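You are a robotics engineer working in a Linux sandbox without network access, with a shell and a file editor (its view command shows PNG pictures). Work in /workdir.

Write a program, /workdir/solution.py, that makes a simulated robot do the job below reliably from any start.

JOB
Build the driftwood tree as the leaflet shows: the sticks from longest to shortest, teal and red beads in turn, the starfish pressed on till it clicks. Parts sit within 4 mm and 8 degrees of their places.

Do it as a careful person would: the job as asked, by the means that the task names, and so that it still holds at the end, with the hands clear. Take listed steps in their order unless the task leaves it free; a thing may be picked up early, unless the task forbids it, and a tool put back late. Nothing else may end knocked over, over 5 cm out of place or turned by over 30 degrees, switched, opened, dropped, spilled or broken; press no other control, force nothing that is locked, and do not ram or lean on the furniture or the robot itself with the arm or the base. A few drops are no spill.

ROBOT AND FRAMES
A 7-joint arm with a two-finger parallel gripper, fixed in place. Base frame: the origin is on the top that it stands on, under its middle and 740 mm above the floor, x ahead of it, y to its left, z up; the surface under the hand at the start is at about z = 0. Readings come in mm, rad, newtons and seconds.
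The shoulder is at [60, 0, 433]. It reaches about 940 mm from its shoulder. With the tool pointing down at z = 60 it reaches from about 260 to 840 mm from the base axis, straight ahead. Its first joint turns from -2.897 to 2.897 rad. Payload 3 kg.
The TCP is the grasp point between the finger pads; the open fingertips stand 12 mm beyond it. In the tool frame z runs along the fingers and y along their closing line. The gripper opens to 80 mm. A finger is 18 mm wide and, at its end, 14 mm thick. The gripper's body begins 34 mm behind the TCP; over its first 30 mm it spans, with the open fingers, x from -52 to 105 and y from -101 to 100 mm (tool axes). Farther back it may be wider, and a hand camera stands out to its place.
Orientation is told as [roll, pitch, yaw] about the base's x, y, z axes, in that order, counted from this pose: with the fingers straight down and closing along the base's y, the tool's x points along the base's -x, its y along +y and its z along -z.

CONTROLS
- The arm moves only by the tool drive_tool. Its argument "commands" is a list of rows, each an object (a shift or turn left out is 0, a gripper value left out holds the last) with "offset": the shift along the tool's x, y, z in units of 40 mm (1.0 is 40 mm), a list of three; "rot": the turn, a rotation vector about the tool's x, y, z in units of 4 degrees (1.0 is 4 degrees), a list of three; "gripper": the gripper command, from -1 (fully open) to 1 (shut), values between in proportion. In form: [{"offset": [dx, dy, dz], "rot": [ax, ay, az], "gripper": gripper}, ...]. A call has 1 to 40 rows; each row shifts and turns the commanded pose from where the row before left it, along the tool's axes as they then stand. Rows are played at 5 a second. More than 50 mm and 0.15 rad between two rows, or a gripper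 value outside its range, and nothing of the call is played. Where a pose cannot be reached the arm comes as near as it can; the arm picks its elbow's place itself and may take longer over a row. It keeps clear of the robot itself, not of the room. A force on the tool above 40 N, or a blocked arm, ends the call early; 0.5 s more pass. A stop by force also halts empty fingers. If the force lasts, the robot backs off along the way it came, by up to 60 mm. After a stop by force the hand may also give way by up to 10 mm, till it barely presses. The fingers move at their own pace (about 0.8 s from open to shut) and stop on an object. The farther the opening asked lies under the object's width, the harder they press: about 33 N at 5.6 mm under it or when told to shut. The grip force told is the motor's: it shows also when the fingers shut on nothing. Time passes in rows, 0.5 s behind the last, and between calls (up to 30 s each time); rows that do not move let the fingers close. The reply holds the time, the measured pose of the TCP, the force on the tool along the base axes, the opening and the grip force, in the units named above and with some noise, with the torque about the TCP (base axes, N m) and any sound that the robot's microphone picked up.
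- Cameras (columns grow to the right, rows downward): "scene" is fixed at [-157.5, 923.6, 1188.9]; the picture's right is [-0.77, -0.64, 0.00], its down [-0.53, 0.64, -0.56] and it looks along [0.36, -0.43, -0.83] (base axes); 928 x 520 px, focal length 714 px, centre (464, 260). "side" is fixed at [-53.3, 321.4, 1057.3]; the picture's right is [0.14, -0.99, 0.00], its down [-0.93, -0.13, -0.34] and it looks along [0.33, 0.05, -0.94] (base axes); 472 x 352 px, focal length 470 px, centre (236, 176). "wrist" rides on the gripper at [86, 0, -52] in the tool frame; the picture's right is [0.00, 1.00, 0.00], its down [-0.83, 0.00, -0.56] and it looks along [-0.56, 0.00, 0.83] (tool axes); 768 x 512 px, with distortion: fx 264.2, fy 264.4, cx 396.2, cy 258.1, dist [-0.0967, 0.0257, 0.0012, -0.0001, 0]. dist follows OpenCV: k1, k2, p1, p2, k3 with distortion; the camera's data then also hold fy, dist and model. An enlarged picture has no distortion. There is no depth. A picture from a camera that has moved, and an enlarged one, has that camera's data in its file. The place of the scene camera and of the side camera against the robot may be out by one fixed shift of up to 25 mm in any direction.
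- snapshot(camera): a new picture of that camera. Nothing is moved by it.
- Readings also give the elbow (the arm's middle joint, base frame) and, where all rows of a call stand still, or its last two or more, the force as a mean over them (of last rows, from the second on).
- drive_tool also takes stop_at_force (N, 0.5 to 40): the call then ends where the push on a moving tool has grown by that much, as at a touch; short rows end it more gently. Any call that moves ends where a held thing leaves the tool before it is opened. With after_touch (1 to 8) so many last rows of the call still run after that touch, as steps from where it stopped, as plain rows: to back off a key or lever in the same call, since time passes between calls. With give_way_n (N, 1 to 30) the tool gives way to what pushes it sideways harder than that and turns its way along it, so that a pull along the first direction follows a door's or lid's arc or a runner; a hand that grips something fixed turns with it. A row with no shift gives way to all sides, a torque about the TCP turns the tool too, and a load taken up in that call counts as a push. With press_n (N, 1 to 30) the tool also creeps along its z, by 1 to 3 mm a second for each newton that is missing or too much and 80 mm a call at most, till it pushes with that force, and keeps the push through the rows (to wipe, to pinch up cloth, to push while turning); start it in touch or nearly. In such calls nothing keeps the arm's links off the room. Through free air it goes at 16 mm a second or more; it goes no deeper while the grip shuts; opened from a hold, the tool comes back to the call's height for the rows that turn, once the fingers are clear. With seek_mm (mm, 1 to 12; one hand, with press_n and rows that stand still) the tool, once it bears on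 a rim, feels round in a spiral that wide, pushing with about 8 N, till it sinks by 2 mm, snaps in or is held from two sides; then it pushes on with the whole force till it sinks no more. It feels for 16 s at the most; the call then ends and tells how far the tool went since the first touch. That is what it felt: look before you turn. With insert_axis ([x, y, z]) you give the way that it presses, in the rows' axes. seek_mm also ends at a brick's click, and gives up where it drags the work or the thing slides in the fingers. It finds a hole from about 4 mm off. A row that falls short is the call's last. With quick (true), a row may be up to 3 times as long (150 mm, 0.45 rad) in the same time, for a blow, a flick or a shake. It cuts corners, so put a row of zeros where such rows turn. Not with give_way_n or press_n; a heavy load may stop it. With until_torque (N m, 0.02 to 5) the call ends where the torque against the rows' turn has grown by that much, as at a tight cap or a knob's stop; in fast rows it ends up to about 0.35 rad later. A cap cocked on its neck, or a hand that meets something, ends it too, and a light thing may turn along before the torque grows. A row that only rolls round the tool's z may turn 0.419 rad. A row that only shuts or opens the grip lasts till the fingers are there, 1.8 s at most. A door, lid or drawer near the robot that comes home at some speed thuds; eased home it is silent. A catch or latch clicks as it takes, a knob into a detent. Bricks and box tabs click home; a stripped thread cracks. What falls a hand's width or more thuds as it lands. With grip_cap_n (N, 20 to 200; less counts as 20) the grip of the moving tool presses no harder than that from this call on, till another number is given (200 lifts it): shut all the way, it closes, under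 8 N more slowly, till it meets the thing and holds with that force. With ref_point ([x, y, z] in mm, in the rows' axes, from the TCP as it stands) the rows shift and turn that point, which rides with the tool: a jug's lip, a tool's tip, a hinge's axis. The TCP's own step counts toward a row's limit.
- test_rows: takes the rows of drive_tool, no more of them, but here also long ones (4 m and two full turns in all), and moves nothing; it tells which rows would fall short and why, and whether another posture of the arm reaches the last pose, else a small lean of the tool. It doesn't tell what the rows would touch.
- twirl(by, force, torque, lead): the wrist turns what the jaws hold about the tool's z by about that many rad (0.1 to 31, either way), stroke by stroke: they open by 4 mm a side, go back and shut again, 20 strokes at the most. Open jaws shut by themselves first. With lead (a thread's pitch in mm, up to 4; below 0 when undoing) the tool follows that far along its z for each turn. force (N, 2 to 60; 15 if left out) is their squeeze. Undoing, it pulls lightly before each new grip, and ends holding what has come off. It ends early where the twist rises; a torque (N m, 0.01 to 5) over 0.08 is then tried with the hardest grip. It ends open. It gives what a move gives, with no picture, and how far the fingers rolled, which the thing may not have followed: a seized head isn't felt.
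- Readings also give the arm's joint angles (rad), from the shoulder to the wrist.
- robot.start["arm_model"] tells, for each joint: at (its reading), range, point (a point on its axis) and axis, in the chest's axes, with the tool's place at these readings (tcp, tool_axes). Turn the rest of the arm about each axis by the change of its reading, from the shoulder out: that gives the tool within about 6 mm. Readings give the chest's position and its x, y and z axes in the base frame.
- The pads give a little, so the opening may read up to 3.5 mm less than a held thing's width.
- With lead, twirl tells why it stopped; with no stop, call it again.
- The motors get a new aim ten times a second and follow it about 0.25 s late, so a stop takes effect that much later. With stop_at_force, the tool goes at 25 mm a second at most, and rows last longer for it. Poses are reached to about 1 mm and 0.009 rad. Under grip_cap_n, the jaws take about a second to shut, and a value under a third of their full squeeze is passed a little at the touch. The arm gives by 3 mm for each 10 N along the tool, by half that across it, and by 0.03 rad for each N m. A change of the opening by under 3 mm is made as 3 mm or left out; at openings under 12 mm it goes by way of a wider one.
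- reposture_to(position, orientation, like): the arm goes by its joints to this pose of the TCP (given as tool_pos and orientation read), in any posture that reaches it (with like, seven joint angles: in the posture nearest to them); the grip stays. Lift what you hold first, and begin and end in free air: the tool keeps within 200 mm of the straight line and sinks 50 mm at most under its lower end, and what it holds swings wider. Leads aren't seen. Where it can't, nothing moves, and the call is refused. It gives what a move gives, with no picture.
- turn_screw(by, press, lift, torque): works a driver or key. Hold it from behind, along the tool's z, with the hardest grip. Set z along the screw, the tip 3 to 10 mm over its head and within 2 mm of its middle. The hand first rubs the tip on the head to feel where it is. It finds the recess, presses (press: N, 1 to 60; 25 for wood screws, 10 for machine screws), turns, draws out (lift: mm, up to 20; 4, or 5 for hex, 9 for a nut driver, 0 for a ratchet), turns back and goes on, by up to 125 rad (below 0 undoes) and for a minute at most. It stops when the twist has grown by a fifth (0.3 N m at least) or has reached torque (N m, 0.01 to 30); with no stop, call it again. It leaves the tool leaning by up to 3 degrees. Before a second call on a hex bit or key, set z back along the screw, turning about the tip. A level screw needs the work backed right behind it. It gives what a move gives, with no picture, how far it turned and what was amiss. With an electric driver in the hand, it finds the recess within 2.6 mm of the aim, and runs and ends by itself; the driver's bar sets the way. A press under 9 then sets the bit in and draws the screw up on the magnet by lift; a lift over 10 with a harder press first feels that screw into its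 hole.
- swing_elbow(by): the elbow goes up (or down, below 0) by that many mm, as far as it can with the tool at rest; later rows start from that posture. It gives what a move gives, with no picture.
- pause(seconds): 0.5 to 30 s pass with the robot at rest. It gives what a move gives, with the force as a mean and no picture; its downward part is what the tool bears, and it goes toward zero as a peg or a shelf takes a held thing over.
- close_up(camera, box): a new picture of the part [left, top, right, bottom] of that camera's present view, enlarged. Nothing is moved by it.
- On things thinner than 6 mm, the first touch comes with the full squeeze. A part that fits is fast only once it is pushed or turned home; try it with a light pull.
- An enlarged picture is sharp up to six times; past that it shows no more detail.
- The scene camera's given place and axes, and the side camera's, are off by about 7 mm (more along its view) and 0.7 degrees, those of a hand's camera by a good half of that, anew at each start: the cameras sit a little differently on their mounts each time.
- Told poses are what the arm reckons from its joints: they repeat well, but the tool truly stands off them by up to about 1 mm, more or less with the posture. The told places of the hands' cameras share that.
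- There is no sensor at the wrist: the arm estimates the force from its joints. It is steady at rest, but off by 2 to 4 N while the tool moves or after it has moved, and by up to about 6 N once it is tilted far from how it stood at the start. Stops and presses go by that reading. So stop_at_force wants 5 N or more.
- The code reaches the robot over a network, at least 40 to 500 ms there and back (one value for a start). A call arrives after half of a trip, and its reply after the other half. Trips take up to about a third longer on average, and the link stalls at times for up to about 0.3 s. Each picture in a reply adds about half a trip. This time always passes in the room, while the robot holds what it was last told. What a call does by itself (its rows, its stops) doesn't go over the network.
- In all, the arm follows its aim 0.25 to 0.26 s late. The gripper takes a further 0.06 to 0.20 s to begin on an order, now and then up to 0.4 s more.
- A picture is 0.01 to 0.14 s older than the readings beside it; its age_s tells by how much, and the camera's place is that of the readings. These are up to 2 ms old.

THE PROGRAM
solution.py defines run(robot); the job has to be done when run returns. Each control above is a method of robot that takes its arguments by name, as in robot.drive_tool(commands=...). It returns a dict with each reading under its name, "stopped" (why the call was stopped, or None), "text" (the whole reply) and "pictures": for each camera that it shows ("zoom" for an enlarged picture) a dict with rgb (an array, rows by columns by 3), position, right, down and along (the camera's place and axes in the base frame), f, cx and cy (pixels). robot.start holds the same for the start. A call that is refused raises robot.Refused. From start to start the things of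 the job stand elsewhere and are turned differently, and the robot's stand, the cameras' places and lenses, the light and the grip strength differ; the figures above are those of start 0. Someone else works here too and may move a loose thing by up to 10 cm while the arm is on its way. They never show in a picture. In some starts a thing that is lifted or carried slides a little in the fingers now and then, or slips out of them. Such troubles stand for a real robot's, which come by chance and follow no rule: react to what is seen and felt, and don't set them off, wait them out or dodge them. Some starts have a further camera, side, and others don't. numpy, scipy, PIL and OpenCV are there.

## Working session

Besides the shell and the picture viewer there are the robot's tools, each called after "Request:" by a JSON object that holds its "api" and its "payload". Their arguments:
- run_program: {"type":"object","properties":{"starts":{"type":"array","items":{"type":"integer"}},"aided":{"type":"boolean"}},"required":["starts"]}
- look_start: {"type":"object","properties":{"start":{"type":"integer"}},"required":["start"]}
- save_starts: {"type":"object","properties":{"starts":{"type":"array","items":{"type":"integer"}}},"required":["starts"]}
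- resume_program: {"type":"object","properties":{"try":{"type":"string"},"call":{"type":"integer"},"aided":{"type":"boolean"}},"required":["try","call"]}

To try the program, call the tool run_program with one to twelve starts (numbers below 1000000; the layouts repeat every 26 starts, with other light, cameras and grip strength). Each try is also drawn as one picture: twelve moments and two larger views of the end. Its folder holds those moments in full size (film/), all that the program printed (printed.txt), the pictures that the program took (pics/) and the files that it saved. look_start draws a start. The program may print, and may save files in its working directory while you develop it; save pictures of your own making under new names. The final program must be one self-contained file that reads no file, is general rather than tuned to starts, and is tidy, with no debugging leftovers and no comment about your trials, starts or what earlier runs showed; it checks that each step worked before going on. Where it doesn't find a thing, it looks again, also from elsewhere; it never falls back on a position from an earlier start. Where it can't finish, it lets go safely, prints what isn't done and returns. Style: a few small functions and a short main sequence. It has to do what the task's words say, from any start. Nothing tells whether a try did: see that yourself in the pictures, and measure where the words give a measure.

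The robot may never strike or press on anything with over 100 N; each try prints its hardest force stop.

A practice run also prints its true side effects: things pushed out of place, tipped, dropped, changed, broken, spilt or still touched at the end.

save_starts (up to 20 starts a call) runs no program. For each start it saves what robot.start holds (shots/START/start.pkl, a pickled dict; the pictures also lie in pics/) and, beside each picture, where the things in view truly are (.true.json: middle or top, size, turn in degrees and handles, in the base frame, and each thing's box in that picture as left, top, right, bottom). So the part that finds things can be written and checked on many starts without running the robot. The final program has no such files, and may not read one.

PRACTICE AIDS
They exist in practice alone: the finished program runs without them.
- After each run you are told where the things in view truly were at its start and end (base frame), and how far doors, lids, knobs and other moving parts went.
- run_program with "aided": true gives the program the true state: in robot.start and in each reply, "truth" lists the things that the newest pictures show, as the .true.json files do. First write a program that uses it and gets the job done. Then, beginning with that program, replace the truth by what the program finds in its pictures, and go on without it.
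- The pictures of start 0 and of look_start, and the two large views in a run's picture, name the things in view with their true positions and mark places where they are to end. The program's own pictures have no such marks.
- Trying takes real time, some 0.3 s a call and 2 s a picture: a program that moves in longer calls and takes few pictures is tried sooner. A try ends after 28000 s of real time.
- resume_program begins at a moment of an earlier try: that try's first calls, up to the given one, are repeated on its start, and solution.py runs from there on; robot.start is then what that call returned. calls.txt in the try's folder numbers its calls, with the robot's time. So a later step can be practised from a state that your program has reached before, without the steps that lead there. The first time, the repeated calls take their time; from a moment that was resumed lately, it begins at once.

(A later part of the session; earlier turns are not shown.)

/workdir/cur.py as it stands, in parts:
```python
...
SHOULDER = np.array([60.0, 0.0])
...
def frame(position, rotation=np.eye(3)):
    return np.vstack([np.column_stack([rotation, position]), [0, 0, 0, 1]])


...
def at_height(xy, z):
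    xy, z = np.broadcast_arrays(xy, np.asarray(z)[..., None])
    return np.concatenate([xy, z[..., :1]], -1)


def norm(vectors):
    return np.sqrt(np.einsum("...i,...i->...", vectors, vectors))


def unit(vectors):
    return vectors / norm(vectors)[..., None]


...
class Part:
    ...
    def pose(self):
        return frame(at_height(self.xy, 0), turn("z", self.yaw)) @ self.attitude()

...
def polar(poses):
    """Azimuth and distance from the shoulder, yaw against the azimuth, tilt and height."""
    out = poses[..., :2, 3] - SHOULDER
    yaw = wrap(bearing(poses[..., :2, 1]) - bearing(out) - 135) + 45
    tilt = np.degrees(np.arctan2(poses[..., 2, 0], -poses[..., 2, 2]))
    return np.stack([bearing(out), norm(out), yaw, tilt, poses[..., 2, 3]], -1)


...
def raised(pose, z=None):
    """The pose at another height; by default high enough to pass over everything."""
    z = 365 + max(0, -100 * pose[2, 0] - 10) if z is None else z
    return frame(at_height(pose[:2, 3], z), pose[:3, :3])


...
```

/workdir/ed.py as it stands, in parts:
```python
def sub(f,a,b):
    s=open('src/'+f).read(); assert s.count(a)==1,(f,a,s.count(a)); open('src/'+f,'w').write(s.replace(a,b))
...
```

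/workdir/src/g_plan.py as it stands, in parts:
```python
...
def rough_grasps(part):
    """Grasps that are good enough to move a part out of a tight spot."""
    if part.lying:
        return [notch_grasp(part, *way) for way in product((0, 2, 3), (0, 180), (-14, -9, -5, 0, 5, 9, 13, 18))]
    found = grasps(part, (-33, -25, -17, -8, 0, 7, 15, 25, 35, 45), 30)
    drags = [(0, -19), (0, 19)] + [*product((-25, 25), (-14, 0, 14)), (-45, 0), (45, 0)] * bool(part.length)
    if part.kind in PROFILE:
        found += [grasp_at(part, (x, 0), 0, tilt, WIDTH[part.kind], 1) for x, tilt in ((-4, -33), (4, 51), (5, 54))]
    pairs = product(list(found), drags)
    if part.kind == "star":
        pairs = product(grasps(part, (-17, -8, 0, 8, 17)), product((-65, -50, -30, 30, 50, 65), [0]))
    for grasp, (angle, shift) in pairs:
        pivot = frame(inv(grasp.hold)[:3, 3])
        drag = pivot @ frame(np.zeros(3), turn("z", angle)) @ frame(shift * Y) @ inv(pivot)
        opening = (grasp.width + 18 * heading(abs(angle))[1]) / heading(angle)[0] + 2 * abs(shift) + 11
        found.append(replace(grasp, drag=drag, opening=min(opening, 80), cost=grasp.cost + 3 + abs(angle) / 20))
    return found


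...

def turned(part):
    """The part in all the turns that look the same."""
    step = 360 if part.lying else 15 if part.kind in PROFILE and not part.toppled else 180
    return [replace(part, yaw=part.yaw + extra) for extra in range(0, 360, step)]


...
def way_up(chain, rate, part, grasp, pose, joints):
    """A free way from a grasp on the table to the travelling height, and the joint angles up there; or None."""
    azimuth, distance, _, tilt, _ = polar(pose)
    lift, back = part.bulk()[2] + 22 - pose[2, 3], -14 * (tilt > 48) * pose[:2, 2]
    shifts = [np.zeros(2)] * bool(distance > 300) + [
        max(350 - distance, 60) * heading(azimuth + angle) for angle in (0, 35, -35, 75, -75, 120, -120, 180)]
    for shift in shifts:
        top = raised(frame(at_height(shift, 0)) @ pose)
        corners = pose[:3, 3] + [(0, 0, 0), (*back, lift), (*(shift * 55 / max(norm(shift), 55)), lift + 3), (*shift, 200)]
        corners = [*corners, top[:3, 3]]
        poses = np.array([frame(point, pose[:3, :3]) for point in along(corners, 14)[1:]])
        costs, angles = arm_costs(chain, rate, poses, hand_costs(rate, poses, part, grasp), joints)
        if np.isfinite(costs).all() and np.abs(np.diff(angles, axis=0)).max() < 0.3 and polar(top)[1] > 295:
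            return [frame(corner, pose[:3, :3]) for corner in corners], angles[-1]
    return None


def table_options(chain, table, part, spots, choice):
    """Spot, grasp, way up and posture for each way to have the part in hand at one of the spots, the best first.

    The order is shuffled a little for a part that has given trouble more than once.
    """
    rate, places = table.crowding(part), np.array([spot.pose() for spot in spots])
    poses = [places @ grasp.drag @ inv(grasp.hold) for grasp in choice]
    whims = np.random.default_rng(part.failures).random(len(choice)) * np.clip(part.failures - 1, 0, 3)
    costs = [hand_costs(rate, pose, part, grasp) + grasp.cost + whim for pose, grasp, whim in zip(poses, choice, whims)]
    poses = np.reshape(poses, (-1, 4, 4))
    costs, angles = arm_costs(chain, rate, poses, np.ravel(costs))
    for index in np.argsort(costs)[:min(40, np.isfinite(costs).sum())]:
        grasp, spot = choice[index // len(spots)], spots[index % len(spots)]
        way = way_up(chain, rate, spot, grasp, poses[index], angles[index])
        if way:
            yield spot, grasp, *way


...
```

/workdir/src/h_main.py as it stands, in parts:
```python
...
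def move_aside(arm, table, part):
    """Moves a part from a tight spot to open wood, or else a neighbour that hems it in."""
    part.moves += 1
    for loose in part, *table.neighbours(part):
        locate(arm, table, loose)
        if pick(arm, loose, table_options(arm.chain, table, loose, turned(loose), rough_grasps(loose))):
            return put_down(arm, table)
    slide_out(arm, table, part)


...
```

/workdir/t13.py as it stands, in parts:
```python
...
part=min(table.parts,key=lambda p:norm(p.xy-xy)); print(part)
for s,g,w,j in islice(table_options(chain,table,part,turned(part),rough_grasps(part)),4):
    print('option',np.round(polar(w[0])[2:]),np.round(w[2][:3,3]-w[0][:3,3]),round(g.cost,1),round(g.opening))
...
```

View /workdir/runs/037_start19/pics/000_scene.png

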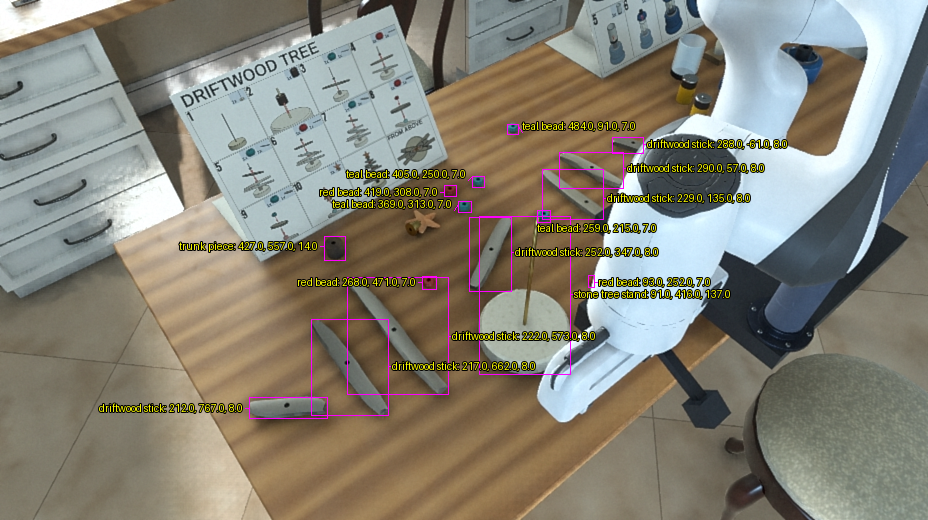

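```bash
cd /workdir && cp -r src src_v6 && python3 - <<'E'
from ed import *
f='src/g_plan.py'
sub(f,'''def turned(part):
    """The part in all the turns that look the same."""
    step = 360 if part.lying else 15 if''','''def turned(part, step=15):
    """The part in all the turns that look the same."""
    step = 360 if part.lying else step if''')
sub(f,"(-33, -25, -17, -8, 0, 7, 15, 25, 35, 45), 30)","(-33, -25, -17, -8, 0, 7, 15, 25, 35, 40, 45), 30)")
sub(f,'''        top = raised(frame(at_height(shift, 0)) @ pose)
''','''        out = pose[:2, 3] + shift - SHOULDER
''')
sub(f,"corners = [*corners, top[:3, 3]]","corners = [*corners, at_height(SHOULDER + unit(out) * max(norm(out), 300), raised(pose)[2, 3])]")
sub(f," and polar(top)[1] > 295:"," and norm(out) > 270:")
sub(f,"[:min(40, np.isfinite(costs).sum())]","[:min(40 + len(spots), np.isfinite(costs).sum())]")
sub('src/h_main.py',"turned(loose), rough_grasps(loose)","turned(loose, 4), rough_grasps(loose)")
E
sed -i 's/turned(part),rough_grasps(part)),4)/turned(part,4),rough_grasps(part)),6)/' t13.py
time python3 - 036_start19 '(93,252)' < t13.py | head -8; cat t11.py
```

```text
Part(kind='red', xy=array([ 94.17057391, 251.38620257]), yaw=np.float64(0.0), length=0, lying=False, toppled=False, failures=0, moves=0)
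import dev,lg,numpy as np,time,itertools
C=dev.code()
L=lg.log('020_start17'); P,S,cl=L['tables'][0]; ch=C.Chain(L['start'])
T=C.Table(); T.parts=[C.Part(**p) for p in P]; T.stand=C.Part(**S); T.clutter=np.float32(cl); T.proven[:]=1
part=min(T.parts,key=lambda p:C.norm(p.xy-(167,-14))); print(part)
for x in (163,165,167,170,175):
    part.xy=np.array([x,-14.]); t=time.time()
    print(x,[(np.round(w[0][:3,3]).tolist(),np.round(C.polar(w[0])[2:4]).tolist(),g.opening) for s,g,w,j in itertools.islice(C.table_options(ch,T,part,C.turned(part),C.rough_grasps(part)),5)],round(time.time()-t,1))Traceback (most recent call last):
  File "<stdin>", line 3, in <module>
  File "/workdir/ed.py", line 2, in sub
    s=open('src/'+f).read(); assert s.count(a)==1,(f,a,s.count(a)); open('src/'+f,'w').write(s.replace(a,b))
      ~~~~^^^^^^^^^^
FileNotFoundError: [Errno 2] No such file or directory: 'src/src/g_plan.py'
Traceback (most recent call last):
  File "<stdin>", line 9, in <module>
TypeError: turned() takes 1 positional argument but 2 were given

real	0m1.043s
user	0m1.077s
sys	0m0.155s
```

```bash
cd /workdir && python3 - <<'E'
from ed import *
f='g_plan.py'
sub(f,'''def turned(part):
    """The part in all the turns that look the same."""
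    step = 360 if part.lying else 15 if''','''def turned(part, step=15):
    """The part in all the turns that look the same."""
    step = 360 if part.lying else step if''')
sub(f,"(-33, -25, -17, -8, 0, 7, 15, 25, 35, 45), 30)","(-33, -25, -17, -8, 0, 7, 15, 25, 35, 40, 45), 30)")
sub(f,'''        top = raised(frame(at_height(shift, 0)) @ pose)
''','''        out = pose[:2, 3] + shift - SHOULDER
''')
sub(f,"corners = [*corners, top[:3, 3]]","corners = [*corners, at_height(SHOULDER + unit(out) * max(norm(out), 300), raised(pose)[2, 3])]")
sub(f," and polar(top)[1] > 295:"," and norm(out) > 270:")
sub(f,"[:min(40, np.isfinite(costs).sum())]","[:min(40 + len(spots), np.isfinite(costs).sum())]")
sub('h_main.py',"turned(loose), rough_grasps(loose)","turned(loose, 5), rough_grasps(loose)")
E
sed -i 's/turned(part,4)/turned(part,5)/' t13.py
time python3 - 036_start19 '(93,252)' < t13.py | head -8; python3 - < t11.py
```

```text
Part(kind='red', xy=array([ 94.17057391, 251.38620257]), yaw=np.float64(0.0), length=0, lying=False, toppled=False, failures=0, moves=0)
option [-17.  40.  17.] [55.  7. 21.] 0.0 35
option [-3. 45. 17.] [55.  3. 22.] 3.0 71
option [-12.  40.  17.] [55.  7. 21.] 0.0 35
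option [-3. 40. 17.] [55.  3. 21.] 3.0 71
option [-8. 40. 17.] [55.  3. 21.] 3.0 71
option [-13.  40.  17.] [55.  3. 21.] 3.0 71
   reachable 640 of 1008
Part(kind='teal', xy=array([167.52993833, -14.51437282]), yaw=np.float64(0.0), length=0, lying=False, toppled=False, failures=0, moves=0)
163 [([168.0, -33.0, 16.0], [17.0, 54.0], np.float64(71.0)), ([173.0, 3.0, 16.0], [-17.0, 54.0], np.float64(71.0))] 0.6
165 [([170.0, -15.0, 16.0], [-7.0, 54.0], 35.0), ([175.0, 3.0, 16.0], [-17.0, 54.0], np.float64(71.0)), ([165.0, -34.0, 16.0], [3.0, 54.0], np.float64(71.0)), ([170.0, 5.0, 16.0], [-3.0, 54.0], np.float64(71.0))] 0.6
167 [([172.0, -15.0, 16.0], [-7.0, 54.0], 35.0), ([177.0, 3.0, 16.0], [-17.0, 54.0], np.float64(71.0)), ([172.0, 5.0, 16.0], [-3.0, 54.0], np.float64(71.0)), ([167.0, -34.0, 16.0], [2.0, 54.0], np.float64(71.0)), ([171.0, -14.0, 17.0], [187.0, -33.0], 35.0)] 0.6
170 [([175.0, -15.0, 16.0], [-7.0, 54.0], 35.0), ([174.0, -14.0, 17.0], [187.0, -33.0], 35.0), ([180.0, 3.0, 16.0], [-16.0, 54.0], np.float64(71.0)), ([170.0, -34.0, 16.0], [2.0, 54.0], np.float64(71.0)), ([174.0, 5.0, 17.0], [177.0, -33.0], np.float64(71.0))] 0.7
175 [([180.0, -15.0, 16.0], [-8.0, 54.0], 35.0), ([179.0, -14.0, 17.0], [187.0, -33.0], 35.0), ([179.0, -15.0, 16.0], [-8.0, 51.0], 35.0), ([175.0, -14.0, 17.0], [187.0, -33.0], 35.0), ([179.0, -15.0, 17.0], [172.0, -33.0], 35.0)] 0.7
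real	0m4.549s
user	0m4.521s
sys	0m0.217s
```

```bash
cd /workdir; cat src/debug.py; sh build.sh dev; ls view | head -50
```

```text
# ---- dev logging (not part of the final program)
import pickle, time, traceback
cv2.setNumThreads(1)
LOG = {"views": [], "calls": [], "truth": {}}
OUT = open("debug.txt", "w")
ARM = []
def short(x):
    if isinstance(x, Part): return f"<{x.kind}{int(x.length) or ''} {np.round(x.xy,1)} {x.yaw:.0f}{' lying' if x.lying else ''}{' toppled' if x.toppled else ''}>"
    if isinstance(x, Grasp):
        t = inv(x.hold); return f"<grasp at {np.round(t[:3,3],1)} rv {np.round(Rotation.from_matrix(DOWN@t[:3,:3]).as_rotvec(degrees=True),1)} w {x.width:.1f}>"
    if isinstance(x, np.ndarray) and x.shape == (4, 4): return f"<pose {np.round(x[:3,3],1)} {np.round(polar(x)[2:4])}>"
    if isinstance(x, np.ndarray): return str(np.round(x, 2))
    if isinstance(x, (tuple, list)): return "(" + ", ".join(map(short, x[:3] if len(x) < 4 else x[:1])) + ")"
    if isinstance(x, float): return f"{x:.2f}"
    return str(x)[:90] if isinstance(x, (str, int, bool, np.bool_, type(None))) else ""
def say(*a):
    print(f"{ARM[0].reply['clock'] if ARM else 0:7.1f}", *a, file=OUT, flush=True)
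def traced(name, keep=False):
    f = globals()[name]
    def g(*a, **k):
        t = time.process_time()
        try:
            r = f(*a, **k)
        except Trouble as e:
            say(name, "TROUBLE", e); raise
        say(name, short([x for x in a if isinstance(x, (Part, str))]), "->", short(r), f"[{time.process_time()-t:.1f}s, view {len(LOG['views'])-1}]")
        return r
    globals()[name] = g
for _n in ("survey", "true_mount", "best_direction", "look_at", "measured", "first_reachable", "pick", "put_down", "held", "rod_fit", "enter", "press_home", "slide_out", "touch_down", "thread", "add", "star_in", "sits", "move_aside", "recover", "set_upright", "straighten", "stick_yaw", "turn_back"):
    if _n in globals(): traced(_n)
_fit = fit
def fit(views, shape, pose, slack, reaches):
    r = _fit(views, shape, pose, slack, reaches)
    say("   fit share %.2f shift %s turn %s" % (r[1], np.round((r[0]-pose)[:3,3],2), np.round(Rotation.from_matrix(r[0][:3,:3]@pose[:3,:3].T).as_rotvec(degrees=True),1)))
    LOG["calls"].append(("fit", len(LOG["views"]) - 1, len(views), pose, r[0], [v.project(seen_outline(shape, r[0], v)[0]) for v in views]))
    return r
def _keep(f):
    def g(self, *a):
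        v = f(self, *a); p = dict(v.picture); p["rgb"] = cv2.imencode(".jpg", p["rgb"], [1, 97])[1]
        LOG["views"].append((p, v.gap, self.mount, self.pose)); return v
    return g
Arm.view, Arm.close_view = _keep(Arm.view), _keep(Arm.close_view)
_note = Arm.note
def note(self, reply):
    ARM[:] = [self]; _note(self, reply)
    if reply["clock"] > 2700: raise RuntimeError("too long")
    if any(f.name == "press_home" for f in traceback.extract_stack()): say("   press", reply["tool_pos"], reply["wrist_force"])
    if reply.get("stopped") or reply.get("heard") or "short" in reply["text"]:
        say("   reply", reply.get("stopped"), reply.get("heard"), reply["tool_pos"], reply["wrist_force"], reply["finger_gap"], [l for l in reply["text"].split("\n") if "short" in l][:1])
Arm.note = note
_stock = Table.take_stock
def take_stock(self, *a):
    r = _stock(self, *a); say("stock", r, short(self.stand), " ".join(map(short, self.parts))); LOG.setdefault("tables", []).append(([vars(p).copy() for p in self.parts], vars(self.stand).copy(), np.float16(self.clutter))); return r
Table.take_stock = take_stock
class Proxy:
    def __init__(self, r): self._r = r
    def __getattr__(self, n):
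        f = getattr(self._r, n)
        if n not in ("snapshot", "close_up"): return f
        def g(**k):
            r = f(**k); LOG["truth"][len(LOG["views"])] = r.get("truth"); return r
        return g
def verdict(robot):
    T = robot.snapshot(camera="scene").get("truth"); LOG["end"] = T
    if not T: return
    T = T["things"] if isinstance(T, dict) else T
    st = [t for t in T if "stand" in t["name"]][0]
    on = sorted((t for t in T if t is not st and norm(np.subtract(t["centre"], st["centre"])[:2]) < 6), key=lambda t: t["centre"][2])
    d = [wrap(t["yaw"] - FAN[min(FAN, key=lambda l: abs(l - t["size"][0]))] - TABLE[0].direction, 180) for t in on if "stick" in t["name"]]
    print("on rod", len(on), "top", on and on[-1]["foot_top_z"], "fan errors", np.round(d).astype(int), "tilt", max([t["tilt"] for t in on] or [0]))
TABLE = []
_init = Table.__init__
def init(self): _init(self); TABLE.append(self)
Table.__init__ = init
_run = run
def run(robot):
    try:
        _run(Proxy(robot)); verdict(robot)
    except Exception:
        say(traceback.format_exc()); print(traceback.format_exc()[-400:])
    finally:
        LOG["start"] = {k: v for k, v in robot.start.items() if k != "pictures"}
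        pickle.dump(LOG, open("log.pkl", "wb"))
a.png
held.pkl
heldR.pkl
leaflet.png
m.png
m2.png
mount0.pkl
mount1.pkl
mount10.pkl
mount11.pkl
mount15.pkl
mount17.pkl
mount2.pkl
mount3.pkl
mount4.pkl
mount5.pkl
mount6.pkl
mount7.pkl
mount8.pkl
mount9.pkl
rod.pkl
scene0.png
scene12.png
scene16.png
scene20.png
scene24.png
scene4.png
scene8.png
star.png
table0.pkl
table1.pkl
table10.pkl
table11.pkl
table2.pkl
table3.pkl
table4.pkl
table5.pkl
table6.pkl
table7.pkl
table8.pkl
table9.pkl
top0.png
top1.png
top2.png
```

View /workdir/view/leaflet.png

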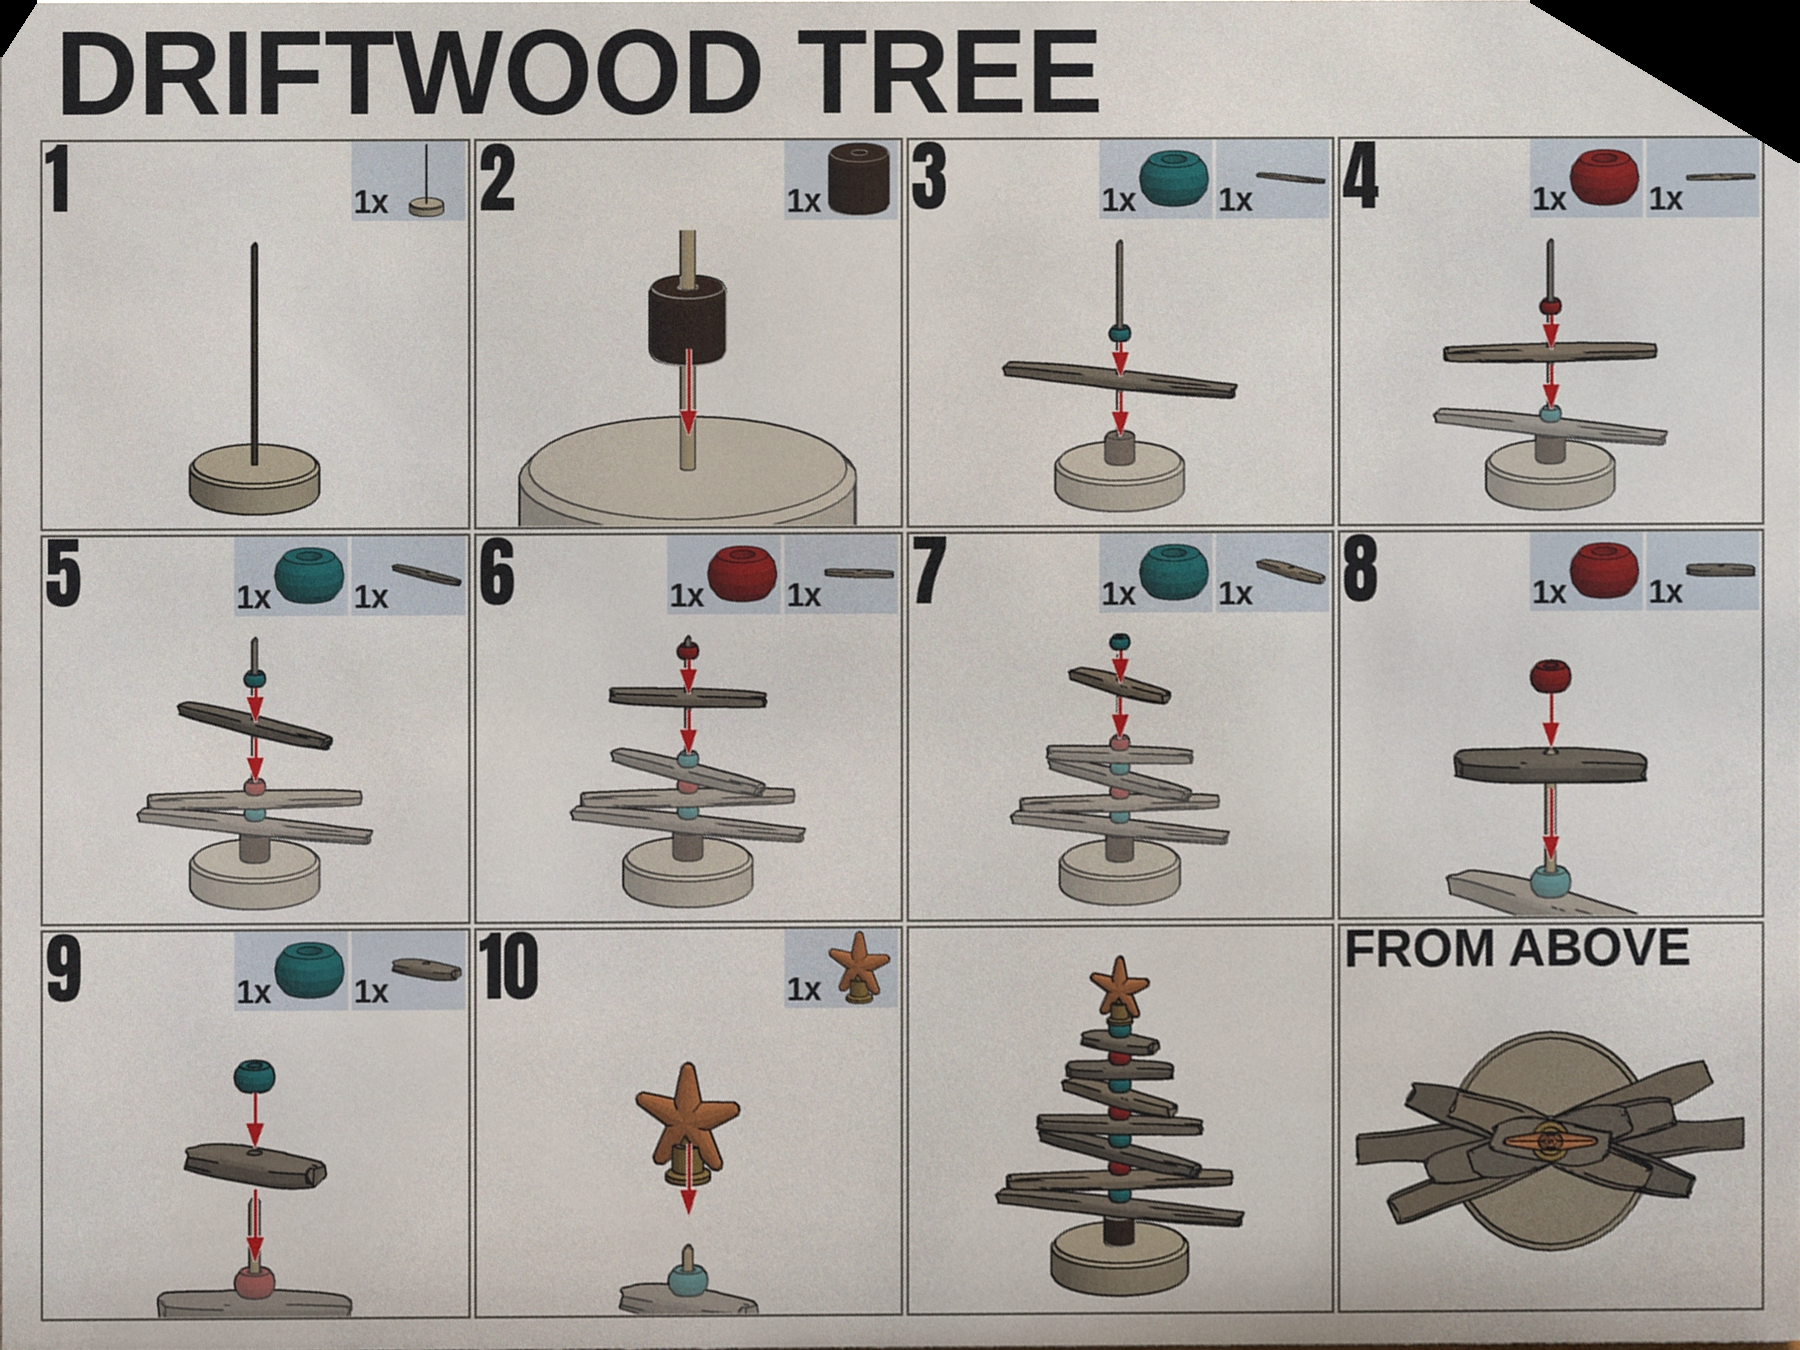

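Request:
{"api": "run_program", "payload": {"starts": [45,41,49,37,57], "aided": true}}

```text
start 45: the program ran to its end; ended at 1322 s after 643 calls; force stops 0; side effects: none; picture: runs/038_start45/film.png
truly, at the start (base frame, mm): stone tree stand middle [91.0, 416.0, 137.0], turned -4.0 degrees; trunk piece middle [427.0, 557.0, 14.0], turned -114.0 degrees; driftwood stick middle [222.0, 573.0, 8.0], turned -3.0 degrees; teal bead middle [405.0, 250.0, 7.0], turned 74.0 degrees; driftwood stick middle [229.0, 135.0, 8.0], turned 2.0 degrees; red bead middle [419.0, 308.0, 7.0], turned 99.0 degrees; driftwood stick middle [217.0, 662.0, 8.0], turned -2.0 degrees; teal bead middle [369.0, 313.0, 7.0], turned -87.0 degrees; driftwood stick middle [252.0, 347.0, 8.0], turned 121.0 degrees; red bead middle [268.0, 471.0, 7.0], turned -155.0 degrees; driftwood stick middle [290.0, 57.0, 8.0], turned 8.0 degrees; teal bead middle [259.0, 215.0, 7.0], turned -171.0 degrees; driftwood stick middle [212.0, 767.0, 8.0], turned 57.0 degrees; red bead middle [93.0, 252.0, 7.0], turned -47.0 degrees; driftwood stick middle [288.0, -61.0, 8.0], turned 23.0 degrees; teal bead middle [484.0, 91.0, 7.0], turned 169.0 degrees
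truly, at the end (base frame, mm): stone tree stand middle [91.0, 416.0, 137.0], turned -4.0 degrees; trunk piece middle [92.0, 416.0, 49.0], turned -152.0 degrees; driftwood stick middle [91.0, 416.0, 70.0], turned 37.0 degrees; teal bead middle [92.0, 416.0, 195.0], turned 50.0 degrees; driftwood stick middle [92.0, 417.0, 98.0], turned 60.0 degrees; red bead middle [92.0, 416.0, 168.0], turned 164.0 degrees; driftwood stick middle [91.0, 417.0, 126.0], turned -163.0 degrees; teal bead middle [92.0, 416.0, 140.0], turned 38.0 degrees; driftwood stick middle [92.0, 416.0, 154.0], turned -130.0 degrees; red bead middle [91.0, 417.0, 112.0], turned -117.0 degrees; driftwood stick middle [92.0, 415.0, 182.0], turned 14.0 degrees; teal bead middle [92.0, 416.0, 84.0], turned -104.0 degrees; driftwood stick middle [92.0, 416.0, 209.0], turned -126.0 degrees; red bead middle [91.0, 416.0, 223.0], turned -18.0 degrees; driftwood stick middle [91.0, 415.0, 237.0], turned 30.0 degrees; teal bead middle [92.0, 416.0, 251.0], turned -110.0 degrees
The tree is built.
on rod 15 top [245.0, 258.0] fan errors [-1  1 -1  1 -2  3 -3] tilt 0

start 41: the program ran to its end; ended at 1105 s after 637 calls; force stops 0; side effects: none; picture: runs/038_start41/film.png
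truly, at the start (base frame, mm): stone tree stand middle [317.0, 348.0, 137.0], turned -90.0 degrees; trunk piece middle [582.0, 164.0, 14.0], turned -161.0 degrees; driftwood stick middle [172.0, 569.0, 8.0], turned -1.0 degrees; teal bead middle [323.0, 210.0, 7.0], turned -58.0 degrees; driftwood stick middle [245.0, 125.0, 8.0], turned 9.0 degrees; red bead middle [457.0, 46.0, 7.0], turned 180.0 degrees; driftwood stick middle [343.0, 752.0, 8.0], turned -17.0 degrees; teal bead middle [202.0, 354.0, 7.0], turned 139.0 degrees; driftwood stick middle [319.0, 470.0, 8.0], turned -2.0 degrees; red bead middle [409.0, 184.0, 7.0], turned 38.0 degrees; driftwood stick middle [391.0, -75.0, 8.0], turned -41.0 degrees; teal bead middle [290.0, 251.0, 7.0], turned 0.0 degrees; driftwood stick middle [373.0, 608.0, 8.0], turned -15.0 degrees; red bead middle [156.0, 315.0, 7.0], turned 41.0 degrees; driftwood stick middle [264.0, -9.0, 8.0], turned -31.0 degrees; teal bead middle [548.0, 101.0, 7.0], turned -66.0 degrees
truly, at the end (base frame, mm): stone tree stand middle [317.0, 348.0, 137.0], turned -90.0 degrees; trunk piece middle [318.0, 348.0, 49.0], turned -112.0 degrees; driftwood stick middle [317.0, 349.0, 70.0], turned 133.0 degrees; teal bead middle [317.0, 347.0, 195.0], turned 62.0 degrees; driftwood stick middle [317.0, 348.0, 98.0], turned -24.0 degrees; red bead middle [317.0, 348.0, 223.0], turned -113.0 degrees; driftwood stick middle [316.0, 348.0, 126.0], turned -67.0 degrees; teal bead middle [318.0, 347.0, 140.0], turned 2.0 degrees; driftwood stick middle [317.0, 346.0, 154.0], turned -34.0 degrees; red bead middle [317.0, 347.0, 168.0], turned -55.0 degrees; driftwood stick middle [317.0, 347.0, 182.0], turned 110.0 degrees; teal bead middle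 [317.0, 347.0, 84.0], turned 2.0 degrees; driftwood stick middle [318.0, 347.0, 209.0], turned -31.0 degrees; red bead middle [317.0, 347.0, 112.0], turned 53.0 degrees; driftwood stick middle [318.0, 348.0, 237.0], turned 126.0 degrees; teal bead middle [317.0, 347.0, 251.0], turned -39.0 degrees
Trying again: the stick is not where it was seen.
The tree is built.
on rod 15 top [245.0, 258.0] fan errors [-1  1 -1  1 -2  2 -3] tilt 0

start 49: the program ran to its end; ended at 1360 s after 705 calls; force stops 0; side effects: none; picture: runs/038_start49/film.png
truly, at the start (base frame, mm): stone tree stand middle [263.0, 372.0, 137.0], turned 8.0 degrees; trunk piece middle [553.0, 146.0, 14.0], turned -168.0 degrees; driftwood stick middle [229.0, 587.0, 8.0], turned 6.0 degrees; teal bead middle [414.0, 300.0, 7.0], turned 76.0 degrees; driftwood stick middle [256.0, 133.0, 8.0], turned 7.0 degrees; red bead middle [406.0, 156.0, 7.0], turned 74.0 degrees; driftwood stick middle [359.0, 670.0, 8.0], turned 4.0 degrees; teal bead middle [140.0, 372.0, 7.0], turned 134.0 degrees; driftwood stick middle [317.0, 507.0, 8.0], turned -9.0 degrees; red bead middle [416.0, 77.0, 7.0], turned -48.0 degrees; driftwood stick middle [312.0, -80.0, 8.0], turned 10.0 degrees; teal bead middle [488.0, 142.0, 7.0], turned -86.0 degrees; driftwood stick middle [92.0, 746.0, 8.0], turned 34.0 degrees; red bead middle [118.0, 257.0, 7.0], turned 49.0 degrees; driftwood stick middle [293.0, 240.0, 8.0], turned 136.0 degrees; teal bead middle [379.0, 421.0, 7.0], turned 132.0 degrees
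truly, at the end (base frame, mm): stone tree stand middle [263.0, 372.0, 137.0], turned 8.0 degrees; trunk piece middle [263.0, 373.0, 49.0], turned -55.0 degrees; driftwood stick middle [264.0, 372.0, 70.0], turned -60.0 degrees; teal bead middle [262.0, 372.0, 195.0], turned -31.0 degrees; driftwood stick middle [263.0, 371.0, 98.0], turned 144.0 degrees; red bead middle [263.0, 372.0, 168.0], turned 129.0 degrees; driftwood stick middle [263.0, 372.0, 126.0], turned -79.0 degrees; driftwood stick middle [264.0, 373.0, 154.0], turned 134.0 degrees; red bead middle [262.0, 372.0, 223.0], turned 12.0 degrees; driftwood stick middle [262.0, 372.0, 182.0], turned 98.0 degrees; teal bead middle [263.0, 372.0, 251.0], turned 36.0 degrees; driftwood stick middle [263.0, 372.0, 209.0], turned -41.0 degrees; red bead middle [262.0, 372.0, 112.0], turned 38.0 degrees; driftwood stick middle [263.0, 371.0, 237.0], turned -64.0 degrees; teal bead middle [263.0, 373.0, 140.0], turned -169.0 degrees; starfish topper middle [263.0, 372.0, 295.0], turned -61.0 degrees
The tree is built.
on rod 15 top [261.0, 328.0] fan errors [-2  1 -1  1 -2  4 -1] tilt 0

start 37: the program ran to its end; ended at 1106 s after 676 calls; force stops 0; side effects: none; picture: runs/038_start37/film.png
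truly, at the start (base frame, mm): stone tree stand middle [395.0, 43.0, 137.0], turned -127.0 degrees; trunk piece middle [237.0, 57.0, 14.0], turned 142.0 degrees; driftwood stick middle [531.0, 203.0, 8.0], turned -46.0 degrees; teal bead middle [446.0, -90.0, 7.0], turned -72.0 degrees; driftwood stick middle [244.0, -130.0, 8.0], turned -41.0 degrees; red bead middle [301.0, 186.0, 7.0], turned -28.0 degrees; driftwood stick middle [647.0, 329.0, 8.0], turned -35.0 degrees; teal bead middle [524.0, -11.0, 7.0], turned 114.0 degrees; driftwood stick middle [464.0, 196.0, 8.0], turned -41.0 degrees; red bead middle [385.0, -141.0, 7.0], turned -62.0 degrees; driftwood stick middle [182.0, -180.0, 8.0], turned -41.0 degrees; teal bead middle [305.0, -85.0, 7.0], turned -144.0 degrees; driftwood stick middle [650.0, 199.0, 8.0], turned 168.0 degrees; red bead middle [355.0, -105.0, 7.0], turned -126.0 degrees; driftwood stick middle [75.0, -187.0, 8.0], turned 73.0 degrees; teal bead middle [353.0, -243.0, 7.0], turned -158.0 degrees
truly, at the end (base frame, mm): stone tree stand middle [395.0, 43.0, 137.0], turned -127.0 degrees; trunk piece middle [395.0, 43.0, 49.0], turned 113.0 degrees; driftwood stick middle [396.0, 43.0, 70.0], turned 1.0 degrees; teal bead middle [396.0, 43.0, 251.0], turned -171.0 degrees; driftwood stick middle [395.0, 44.0, 98.0], turned 24.0 degrees; red bead middle [395.0, 43.0, 168.0], turned -69.0 degrees; driftwood stick middle [394.0, 44.0, 126.0], turned 161.0 degrees; teal bead middle [395.0, 43.0, 84.0], turned 146.0 degrees; driftwood stick middle [395.0, 42.0, 154.0], turned -166.0 degrees; red bead middle [395.0, 42.0, 223.0], turned -10.0 degrees; driftwood stick middle [395.0, 42.0, 182.0], turned -22.0 degrees; teal bead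 middle [396.0, 44.0, 140.0], turned -78.0 degrees; driftwood stick middle [395.0, 42.0, 209.0], turned -161.0 degrees; red bead middle [395.0, 43.0, 112.0], turned -97.0 degrees; driftwood stick middle [394.0, 43.0, 237.0], turned 175.0 degrees; teal bead middle [395.0, 44.0, 195.0], turned -37.0 degrees
Trying again: the stick has slipped.
The tree is built.
on rod 15 top [245.0, 258.0] fan errors [-1  1 -1  1 -2  4 -2] tilt 0

start 57: the program ran to its end; ended at 1677 s after 943 calls; force stops 0; side effects: none; picture: runs/038_start57/film.png
truly, at the start (base frame, mm): stone tree stand middle [367.0, 182.0, 137.0], turned -56.0 degrees; trunk piece middle [410.0, 41.0, 14.0], turned 108.0 degrees; driftwood stick middle [626.0, 174.0, 8.0], turned -43.0 degrees; teal bead middle [376.0, -49.0, 7.0], turned 164.0 degrees; driftwood stick middle [308.0, -142.0, 8.0], turned -41.0 degrees; red bead middle [294.0, 43.0, 7.0], turned -106.0 degrees; driftwood stick middle [669.0, 355.0, 8.0], turned -65.0 degrees; teal bead middle [241.0, -288.0, 7.0], turned 56.0 degrees; driftwood stick middle [561.0, -2.0, 8.0], turned -174.0 degrees; red bead middle [340.0, 19.0, 7.0], turned -5.0 degrees; driftwood stick middle [362.0, -357.0, 8.0], turned 27.0 degrees; teal bead middle [503.0, 206.0, 7.0], turned -146.0 degrees; driftwood stick middle [756.0, 135.0, 8.0], turned -28.0 degrees; red bead middle [596.0, 124.0, 7.0], turned -166.0 degrees; driftwood stick middle [193.0, -136.0, 8.0], turned 43.0 degrees; teal bead middle [276.0, -29.0, 7.0], turned 119.0 degrees
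truly, at the end (base frame, mm): stone tree stand middle [367.0, 182.0, 137.0], turned -56.0 degrees; trunk piece middle [367.0, 181.0, 49.0], turned -176.0 degrees; driftwood stick middle [368.0, 182.0, 70.0], turned -59.0 degrees; teal bead middle [367.0, 181.0, 195.0], turned -152.0 degrees; driftwood stick middle [366.0, 182.0, 98.0], turned -35.0 degrees; red bead middle [368.0, 182.0, 112.0], turned -16.0 degrees; driftwood stick middle [367.0, 183.0, 126.0], turned 101.0 degrees; teal bead middle [367.0, 182.0, 251.0], turned -173.0 degrees; driftwood stick middle [367.0, 182.0, 154.0], turned -46.0 degrees; red bead middle [367.0, 181.0, 168.0], turned 144.0 degrees; driftwood stick middle [368.0, 182.0, 182.0], turned -82.0 degrees; teal bead middle [368.0, 182.0, 84.0], turned -146.0 degrees; driftwood stick middle [367.0, 182.0, 209.0], turned 138.0 degrees; red bead middle [369.0, 181.0, 223.0], turned -151.0 degrees; driftwood stick middle [368.0, 182.0, 237.0], turned 114.0 degrees; teal bead middle [368.0, 182.0, 140.0], turned 164.0 degrees
Trying again: the stick has slipped.
Trying again: the teal has slipped.
Trying again: the star has slipped.
Trying again: the star has slipped.
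Trying again: the star has slipped.
Trying again: the arm was stopped: stopped in row 12: the held thing left the tool; the commanded pose is now the measured one.
The tree is built.
on rod 15 top [245.0, 258.0] fan errors [-1  2 -1  1 -2  3 -3] tilt 0
```

```bash
cd /workdir; cat dbg.sh; grep -n "star" runs/038_start57/debug.txt | cut -c1-210 | tail -60
```

```text
# usage: dbg.sh run t0 t1
awk -v a=$2 -v b=$3 '$1>=a && $1<=b' runs/$1/debug.txt | grep -vE "^ *[0-9.]+ (add|thread|enter|recover|move_aside|pick|held) TROUBLE|fit share (1.00|0.9)|(add|thread|enter) \(" | sed -E 's/; the commanded pose[a-zA-Z,'"'"' ]*//; s/np.float64//g; s/ \[[0-9.]+s, view/ [v/; s/the force on the tool changed by as much as was asked/touch/; s/(measured|held|pick) \(.*\) ->/\1/' | cut -c1-${4:-170}
76:  242.9 first_reachable () -> (<star [ 443. -158.] 310>, <grasp at [ 0.  0. 42.] rv [ 13.3  13.3 -89.3] w 11.0>, (<pose [ 443. -158.   42.] [112.  17.]>)) [0.2s, view 23]
78:  245.9 measured (<star [ 443. -158.] 310>) -> <star [ 442.6 -156.2] -52> [0.2s, view 24]
79:  257.6 pick (<star [ 443. -158.] 130>) -> True [0.4s, view 24]
80:  267.3 first_reachable () -> (<star [ 380. -274.] -131>, <grasp at [ 0.1  0.5 42.5] rv [ 13.6  13.4 -89.1] w 10.9>, (<pose [ 380.3 -274.4   42.5] [-0. 17.]>)) [0.2s, view 24]
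84:  278.8 move_aside (<star [ 380. -274.] -131>) -> None [3.2s, view 24]
490: 1161.0 star_in () -> <star [ 382. -275.] 50> [2.7s, view 146]
491: 1161.0 look_at (<star [ 382. -275.] 50>) -> True [3.2s, view 146]
492: 1168.6 first_reachable () -> (<star [ 382. -275.] 230>, <grasp at [ 0.  0. 42.] rv [ 19.6  19.6 -88.4] w 11.0>, (<pose [ 382. -275.   42.] [ 0. 25.]>)) [0.1s, view 146]
494: 1171.6 measured (<star [ 382. -275.] 230>) -> <star [ 380.2 -274.8] -130> [0.3s, view 147]
495: 1182.3 pick (<star [ 382. -275.] 50>) -> True [0.5s, view 147]
502: 1193.0 held TROUBLE the star has slipped
503: 1193.0 enter TROUBLE the star has slipped
504: 1193.0 thread TROUBLE the star has slipped
505: 1193.0 add TROUBLE the star has slipped
506: 1204.5 first_reachable () -> (<star [ 314. -274.] -137>, <grasp at [ 0.3 -0.1 42. ] rv [ 19.7  19.8 -88.6] w 10.9>, (<pose [ 313.7 -274.1   42. ] [ 0. 25.]>)) [0.2s, view 151]
510: 1218.8 star_in () -> <star [ 314. -273.] 40> [2.1s, view 152]
511: 1218.8 look_at (<star [ 314. -273.] 40>) -> True [2.6s, view 152]
512: 1218.8 recover (<star [ 314. -273.] 40>) -> None [3.2s, view 152]
513: 1222.3 star_in () -> <star [ 315. -274.] 40> [1.6s, view 153]
514: 1222.3 look_at (<star [ 315. -274.] 40>) -> True [2.1s, view 153]
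515: 1228.6 first_reachable () -> (<star [ 315. -274.] 220>, <grasp at [ 0.  0. 42.] rv [ 19.6  19.6 -88.4] w 11.0>, (<pose [ 315. -274.   42.] [-3. 25.]>)) [0.1s, view 153]
517: 1231.4 measured (<star [ 315. -274.] 220>) -> <star [ 314.6 -276. ] -137> [0.3s, view 154]
518: 1242.9 pick (<star [ 315. -274.] 40>) -> True [0.5s, view 154]
525: 1254.0 held TROUBLE the star has slipped
526: 1254.0 enter TROUBLE the star has slipped
527: 1254.0 thread TROUBLE the star has slipped
528: 1254.0 add TROUBLE the star has slipped
529: 1265.9 first_reachable () -> (<star [578.  64.] -83>, <grasp at [-0.1 -0.1 42. ] rv [ 19.5  19.3 -88.6] w 10.9>, (<pose [577.9  64.   42. ] [ 0. 25.]>)) [0.2s, view 158]
533: 1280.8 star_in () -> <star [582.  68.] 100> [2.2s, view 159]
534: 1280.8 look_at (<star [582.  68.] 100>) -> True [2.6s, view 159]
535: 1280.8 recover (<star [582.  68.] 100>) -> None [3.1s, view 159]
536: 1285.2 star_in () -> <star [575.  66.] 100> [2.3s, view 160]
537: 1285.2 look_at (<star [575.  66.] 100>) -> True [2.8s, view 160]
538: 1292.0 first_reachable () -> (<star [575.  66.] 280>, <grasp at [ 0.  0. 42.] rv [ 19.6  19.6 -88.4] w 11.0>, (<pose [575.  66.  42.] [ 3. 25.]>)) [0.1s, view 160]
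540: 1294.8 measured (<star [575.  66.] 280>) -> <star [577.6  64. ] -79> [0.2s, view 161]
541: 1306.3 pick (<star [575.  66.] 100>) -> True [0.3s, view 161]
543: 1311.5 held TROUBLE the star has slipped
544: 1311.5 thread TROUBLE the star has slipped
545: 1311.5 add TROUBLE the star has slipped
546: 1321.9 first_reachable () -> (<star [578.  64.] -83>, <grasp at [-0.9  0.1 41.9] rv [ 19.5  19.7 -88.5] w 11.2>, (<pose [578.   64.9  41.9] [-0. 25.]>)) [0.1s, view 162]
550: 1337.5 star_in () -> <star [577.  68.] 100> [2.0s, view 163]
551: 1337.5 look_at (<star [577.  68.] 100>) -> True [2.4s, view 163]
591: 1421.5 star_in () -> <star [580.  66.] 90> [10.4s, view 177]
592: 1421.5 stock True <stand [367.5 181.4] 0> <star [580.  66.] 90>
594: 1421.5 recover (<star [577.  68.] 100>) -> None [30.3s, view 177]
595: 1457.5 star_in () -> <star [576.  67.] 100> [2.9s, view 178]
596: 1457.5 look_at (<star [576.  67.] 100>) -> True [3.4s, view 178]
597: 1464.8 first_reachable () -> (<star [576.  67.] 280>, <grasp at [-0. -0. 42.] rv [ 27.4  27.4 -86.9] w 11.0>, (<pose [576.  67.  42.] [ 3. 35.]>)) [0.1s, view 178]
599: 1468.2 measured (<star [576.  67.] 280>) -> <star [578.9  65. ] -79> [0.2s, view 179]
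603: 1486.0 star_in () -> None [2.1s, view 180]
604: 1486.0 look_at (<star [576.3  66. ] 100>) -> False [2.5s, view 180]
644: 1570.0 star_in () -> <star [785.1 162. ] 30 lying> [8.9s, view 194]
645: 1570.0 stock True <stand [367.5 181.4] 0> <star [785.1 162. ] 30 lying>
647: 1570.0 recover (<star [576.3  66. ] 100>) -> None [32.6s, view 194]
648: 1611.5 star_in () -> <star [784.1 163. ] 30 lying> [2.0s, view 195]
649: 1611.5 look_at (<star [784.1 163. ] 30 lying>) -> True [2.4s, view 195]
650: 1617.3 first_reachable () -> (<star [784.1 163. ] 30 lying>, <grasp at [-4.7  0.  23.4] rv [ -0. -99.  -0.] w 40.0>, (<pose [804.8 174.9  13.8] [17.  0.]>)) [0.1s, view 195]
652: 1620.9 measured (<star [784.1 163. ] 30 lying>) -> <star [785.2 163.6] 31 lying> [0.2s, view 196]
653: 1633.0 pick (<star [784.1 163. ] 30 lying>) -> True [0.4s, view 196]
671: 1662.0 add (<star [784.1 163. ] 30 lying>) -> None [4.2s, view 200]
```

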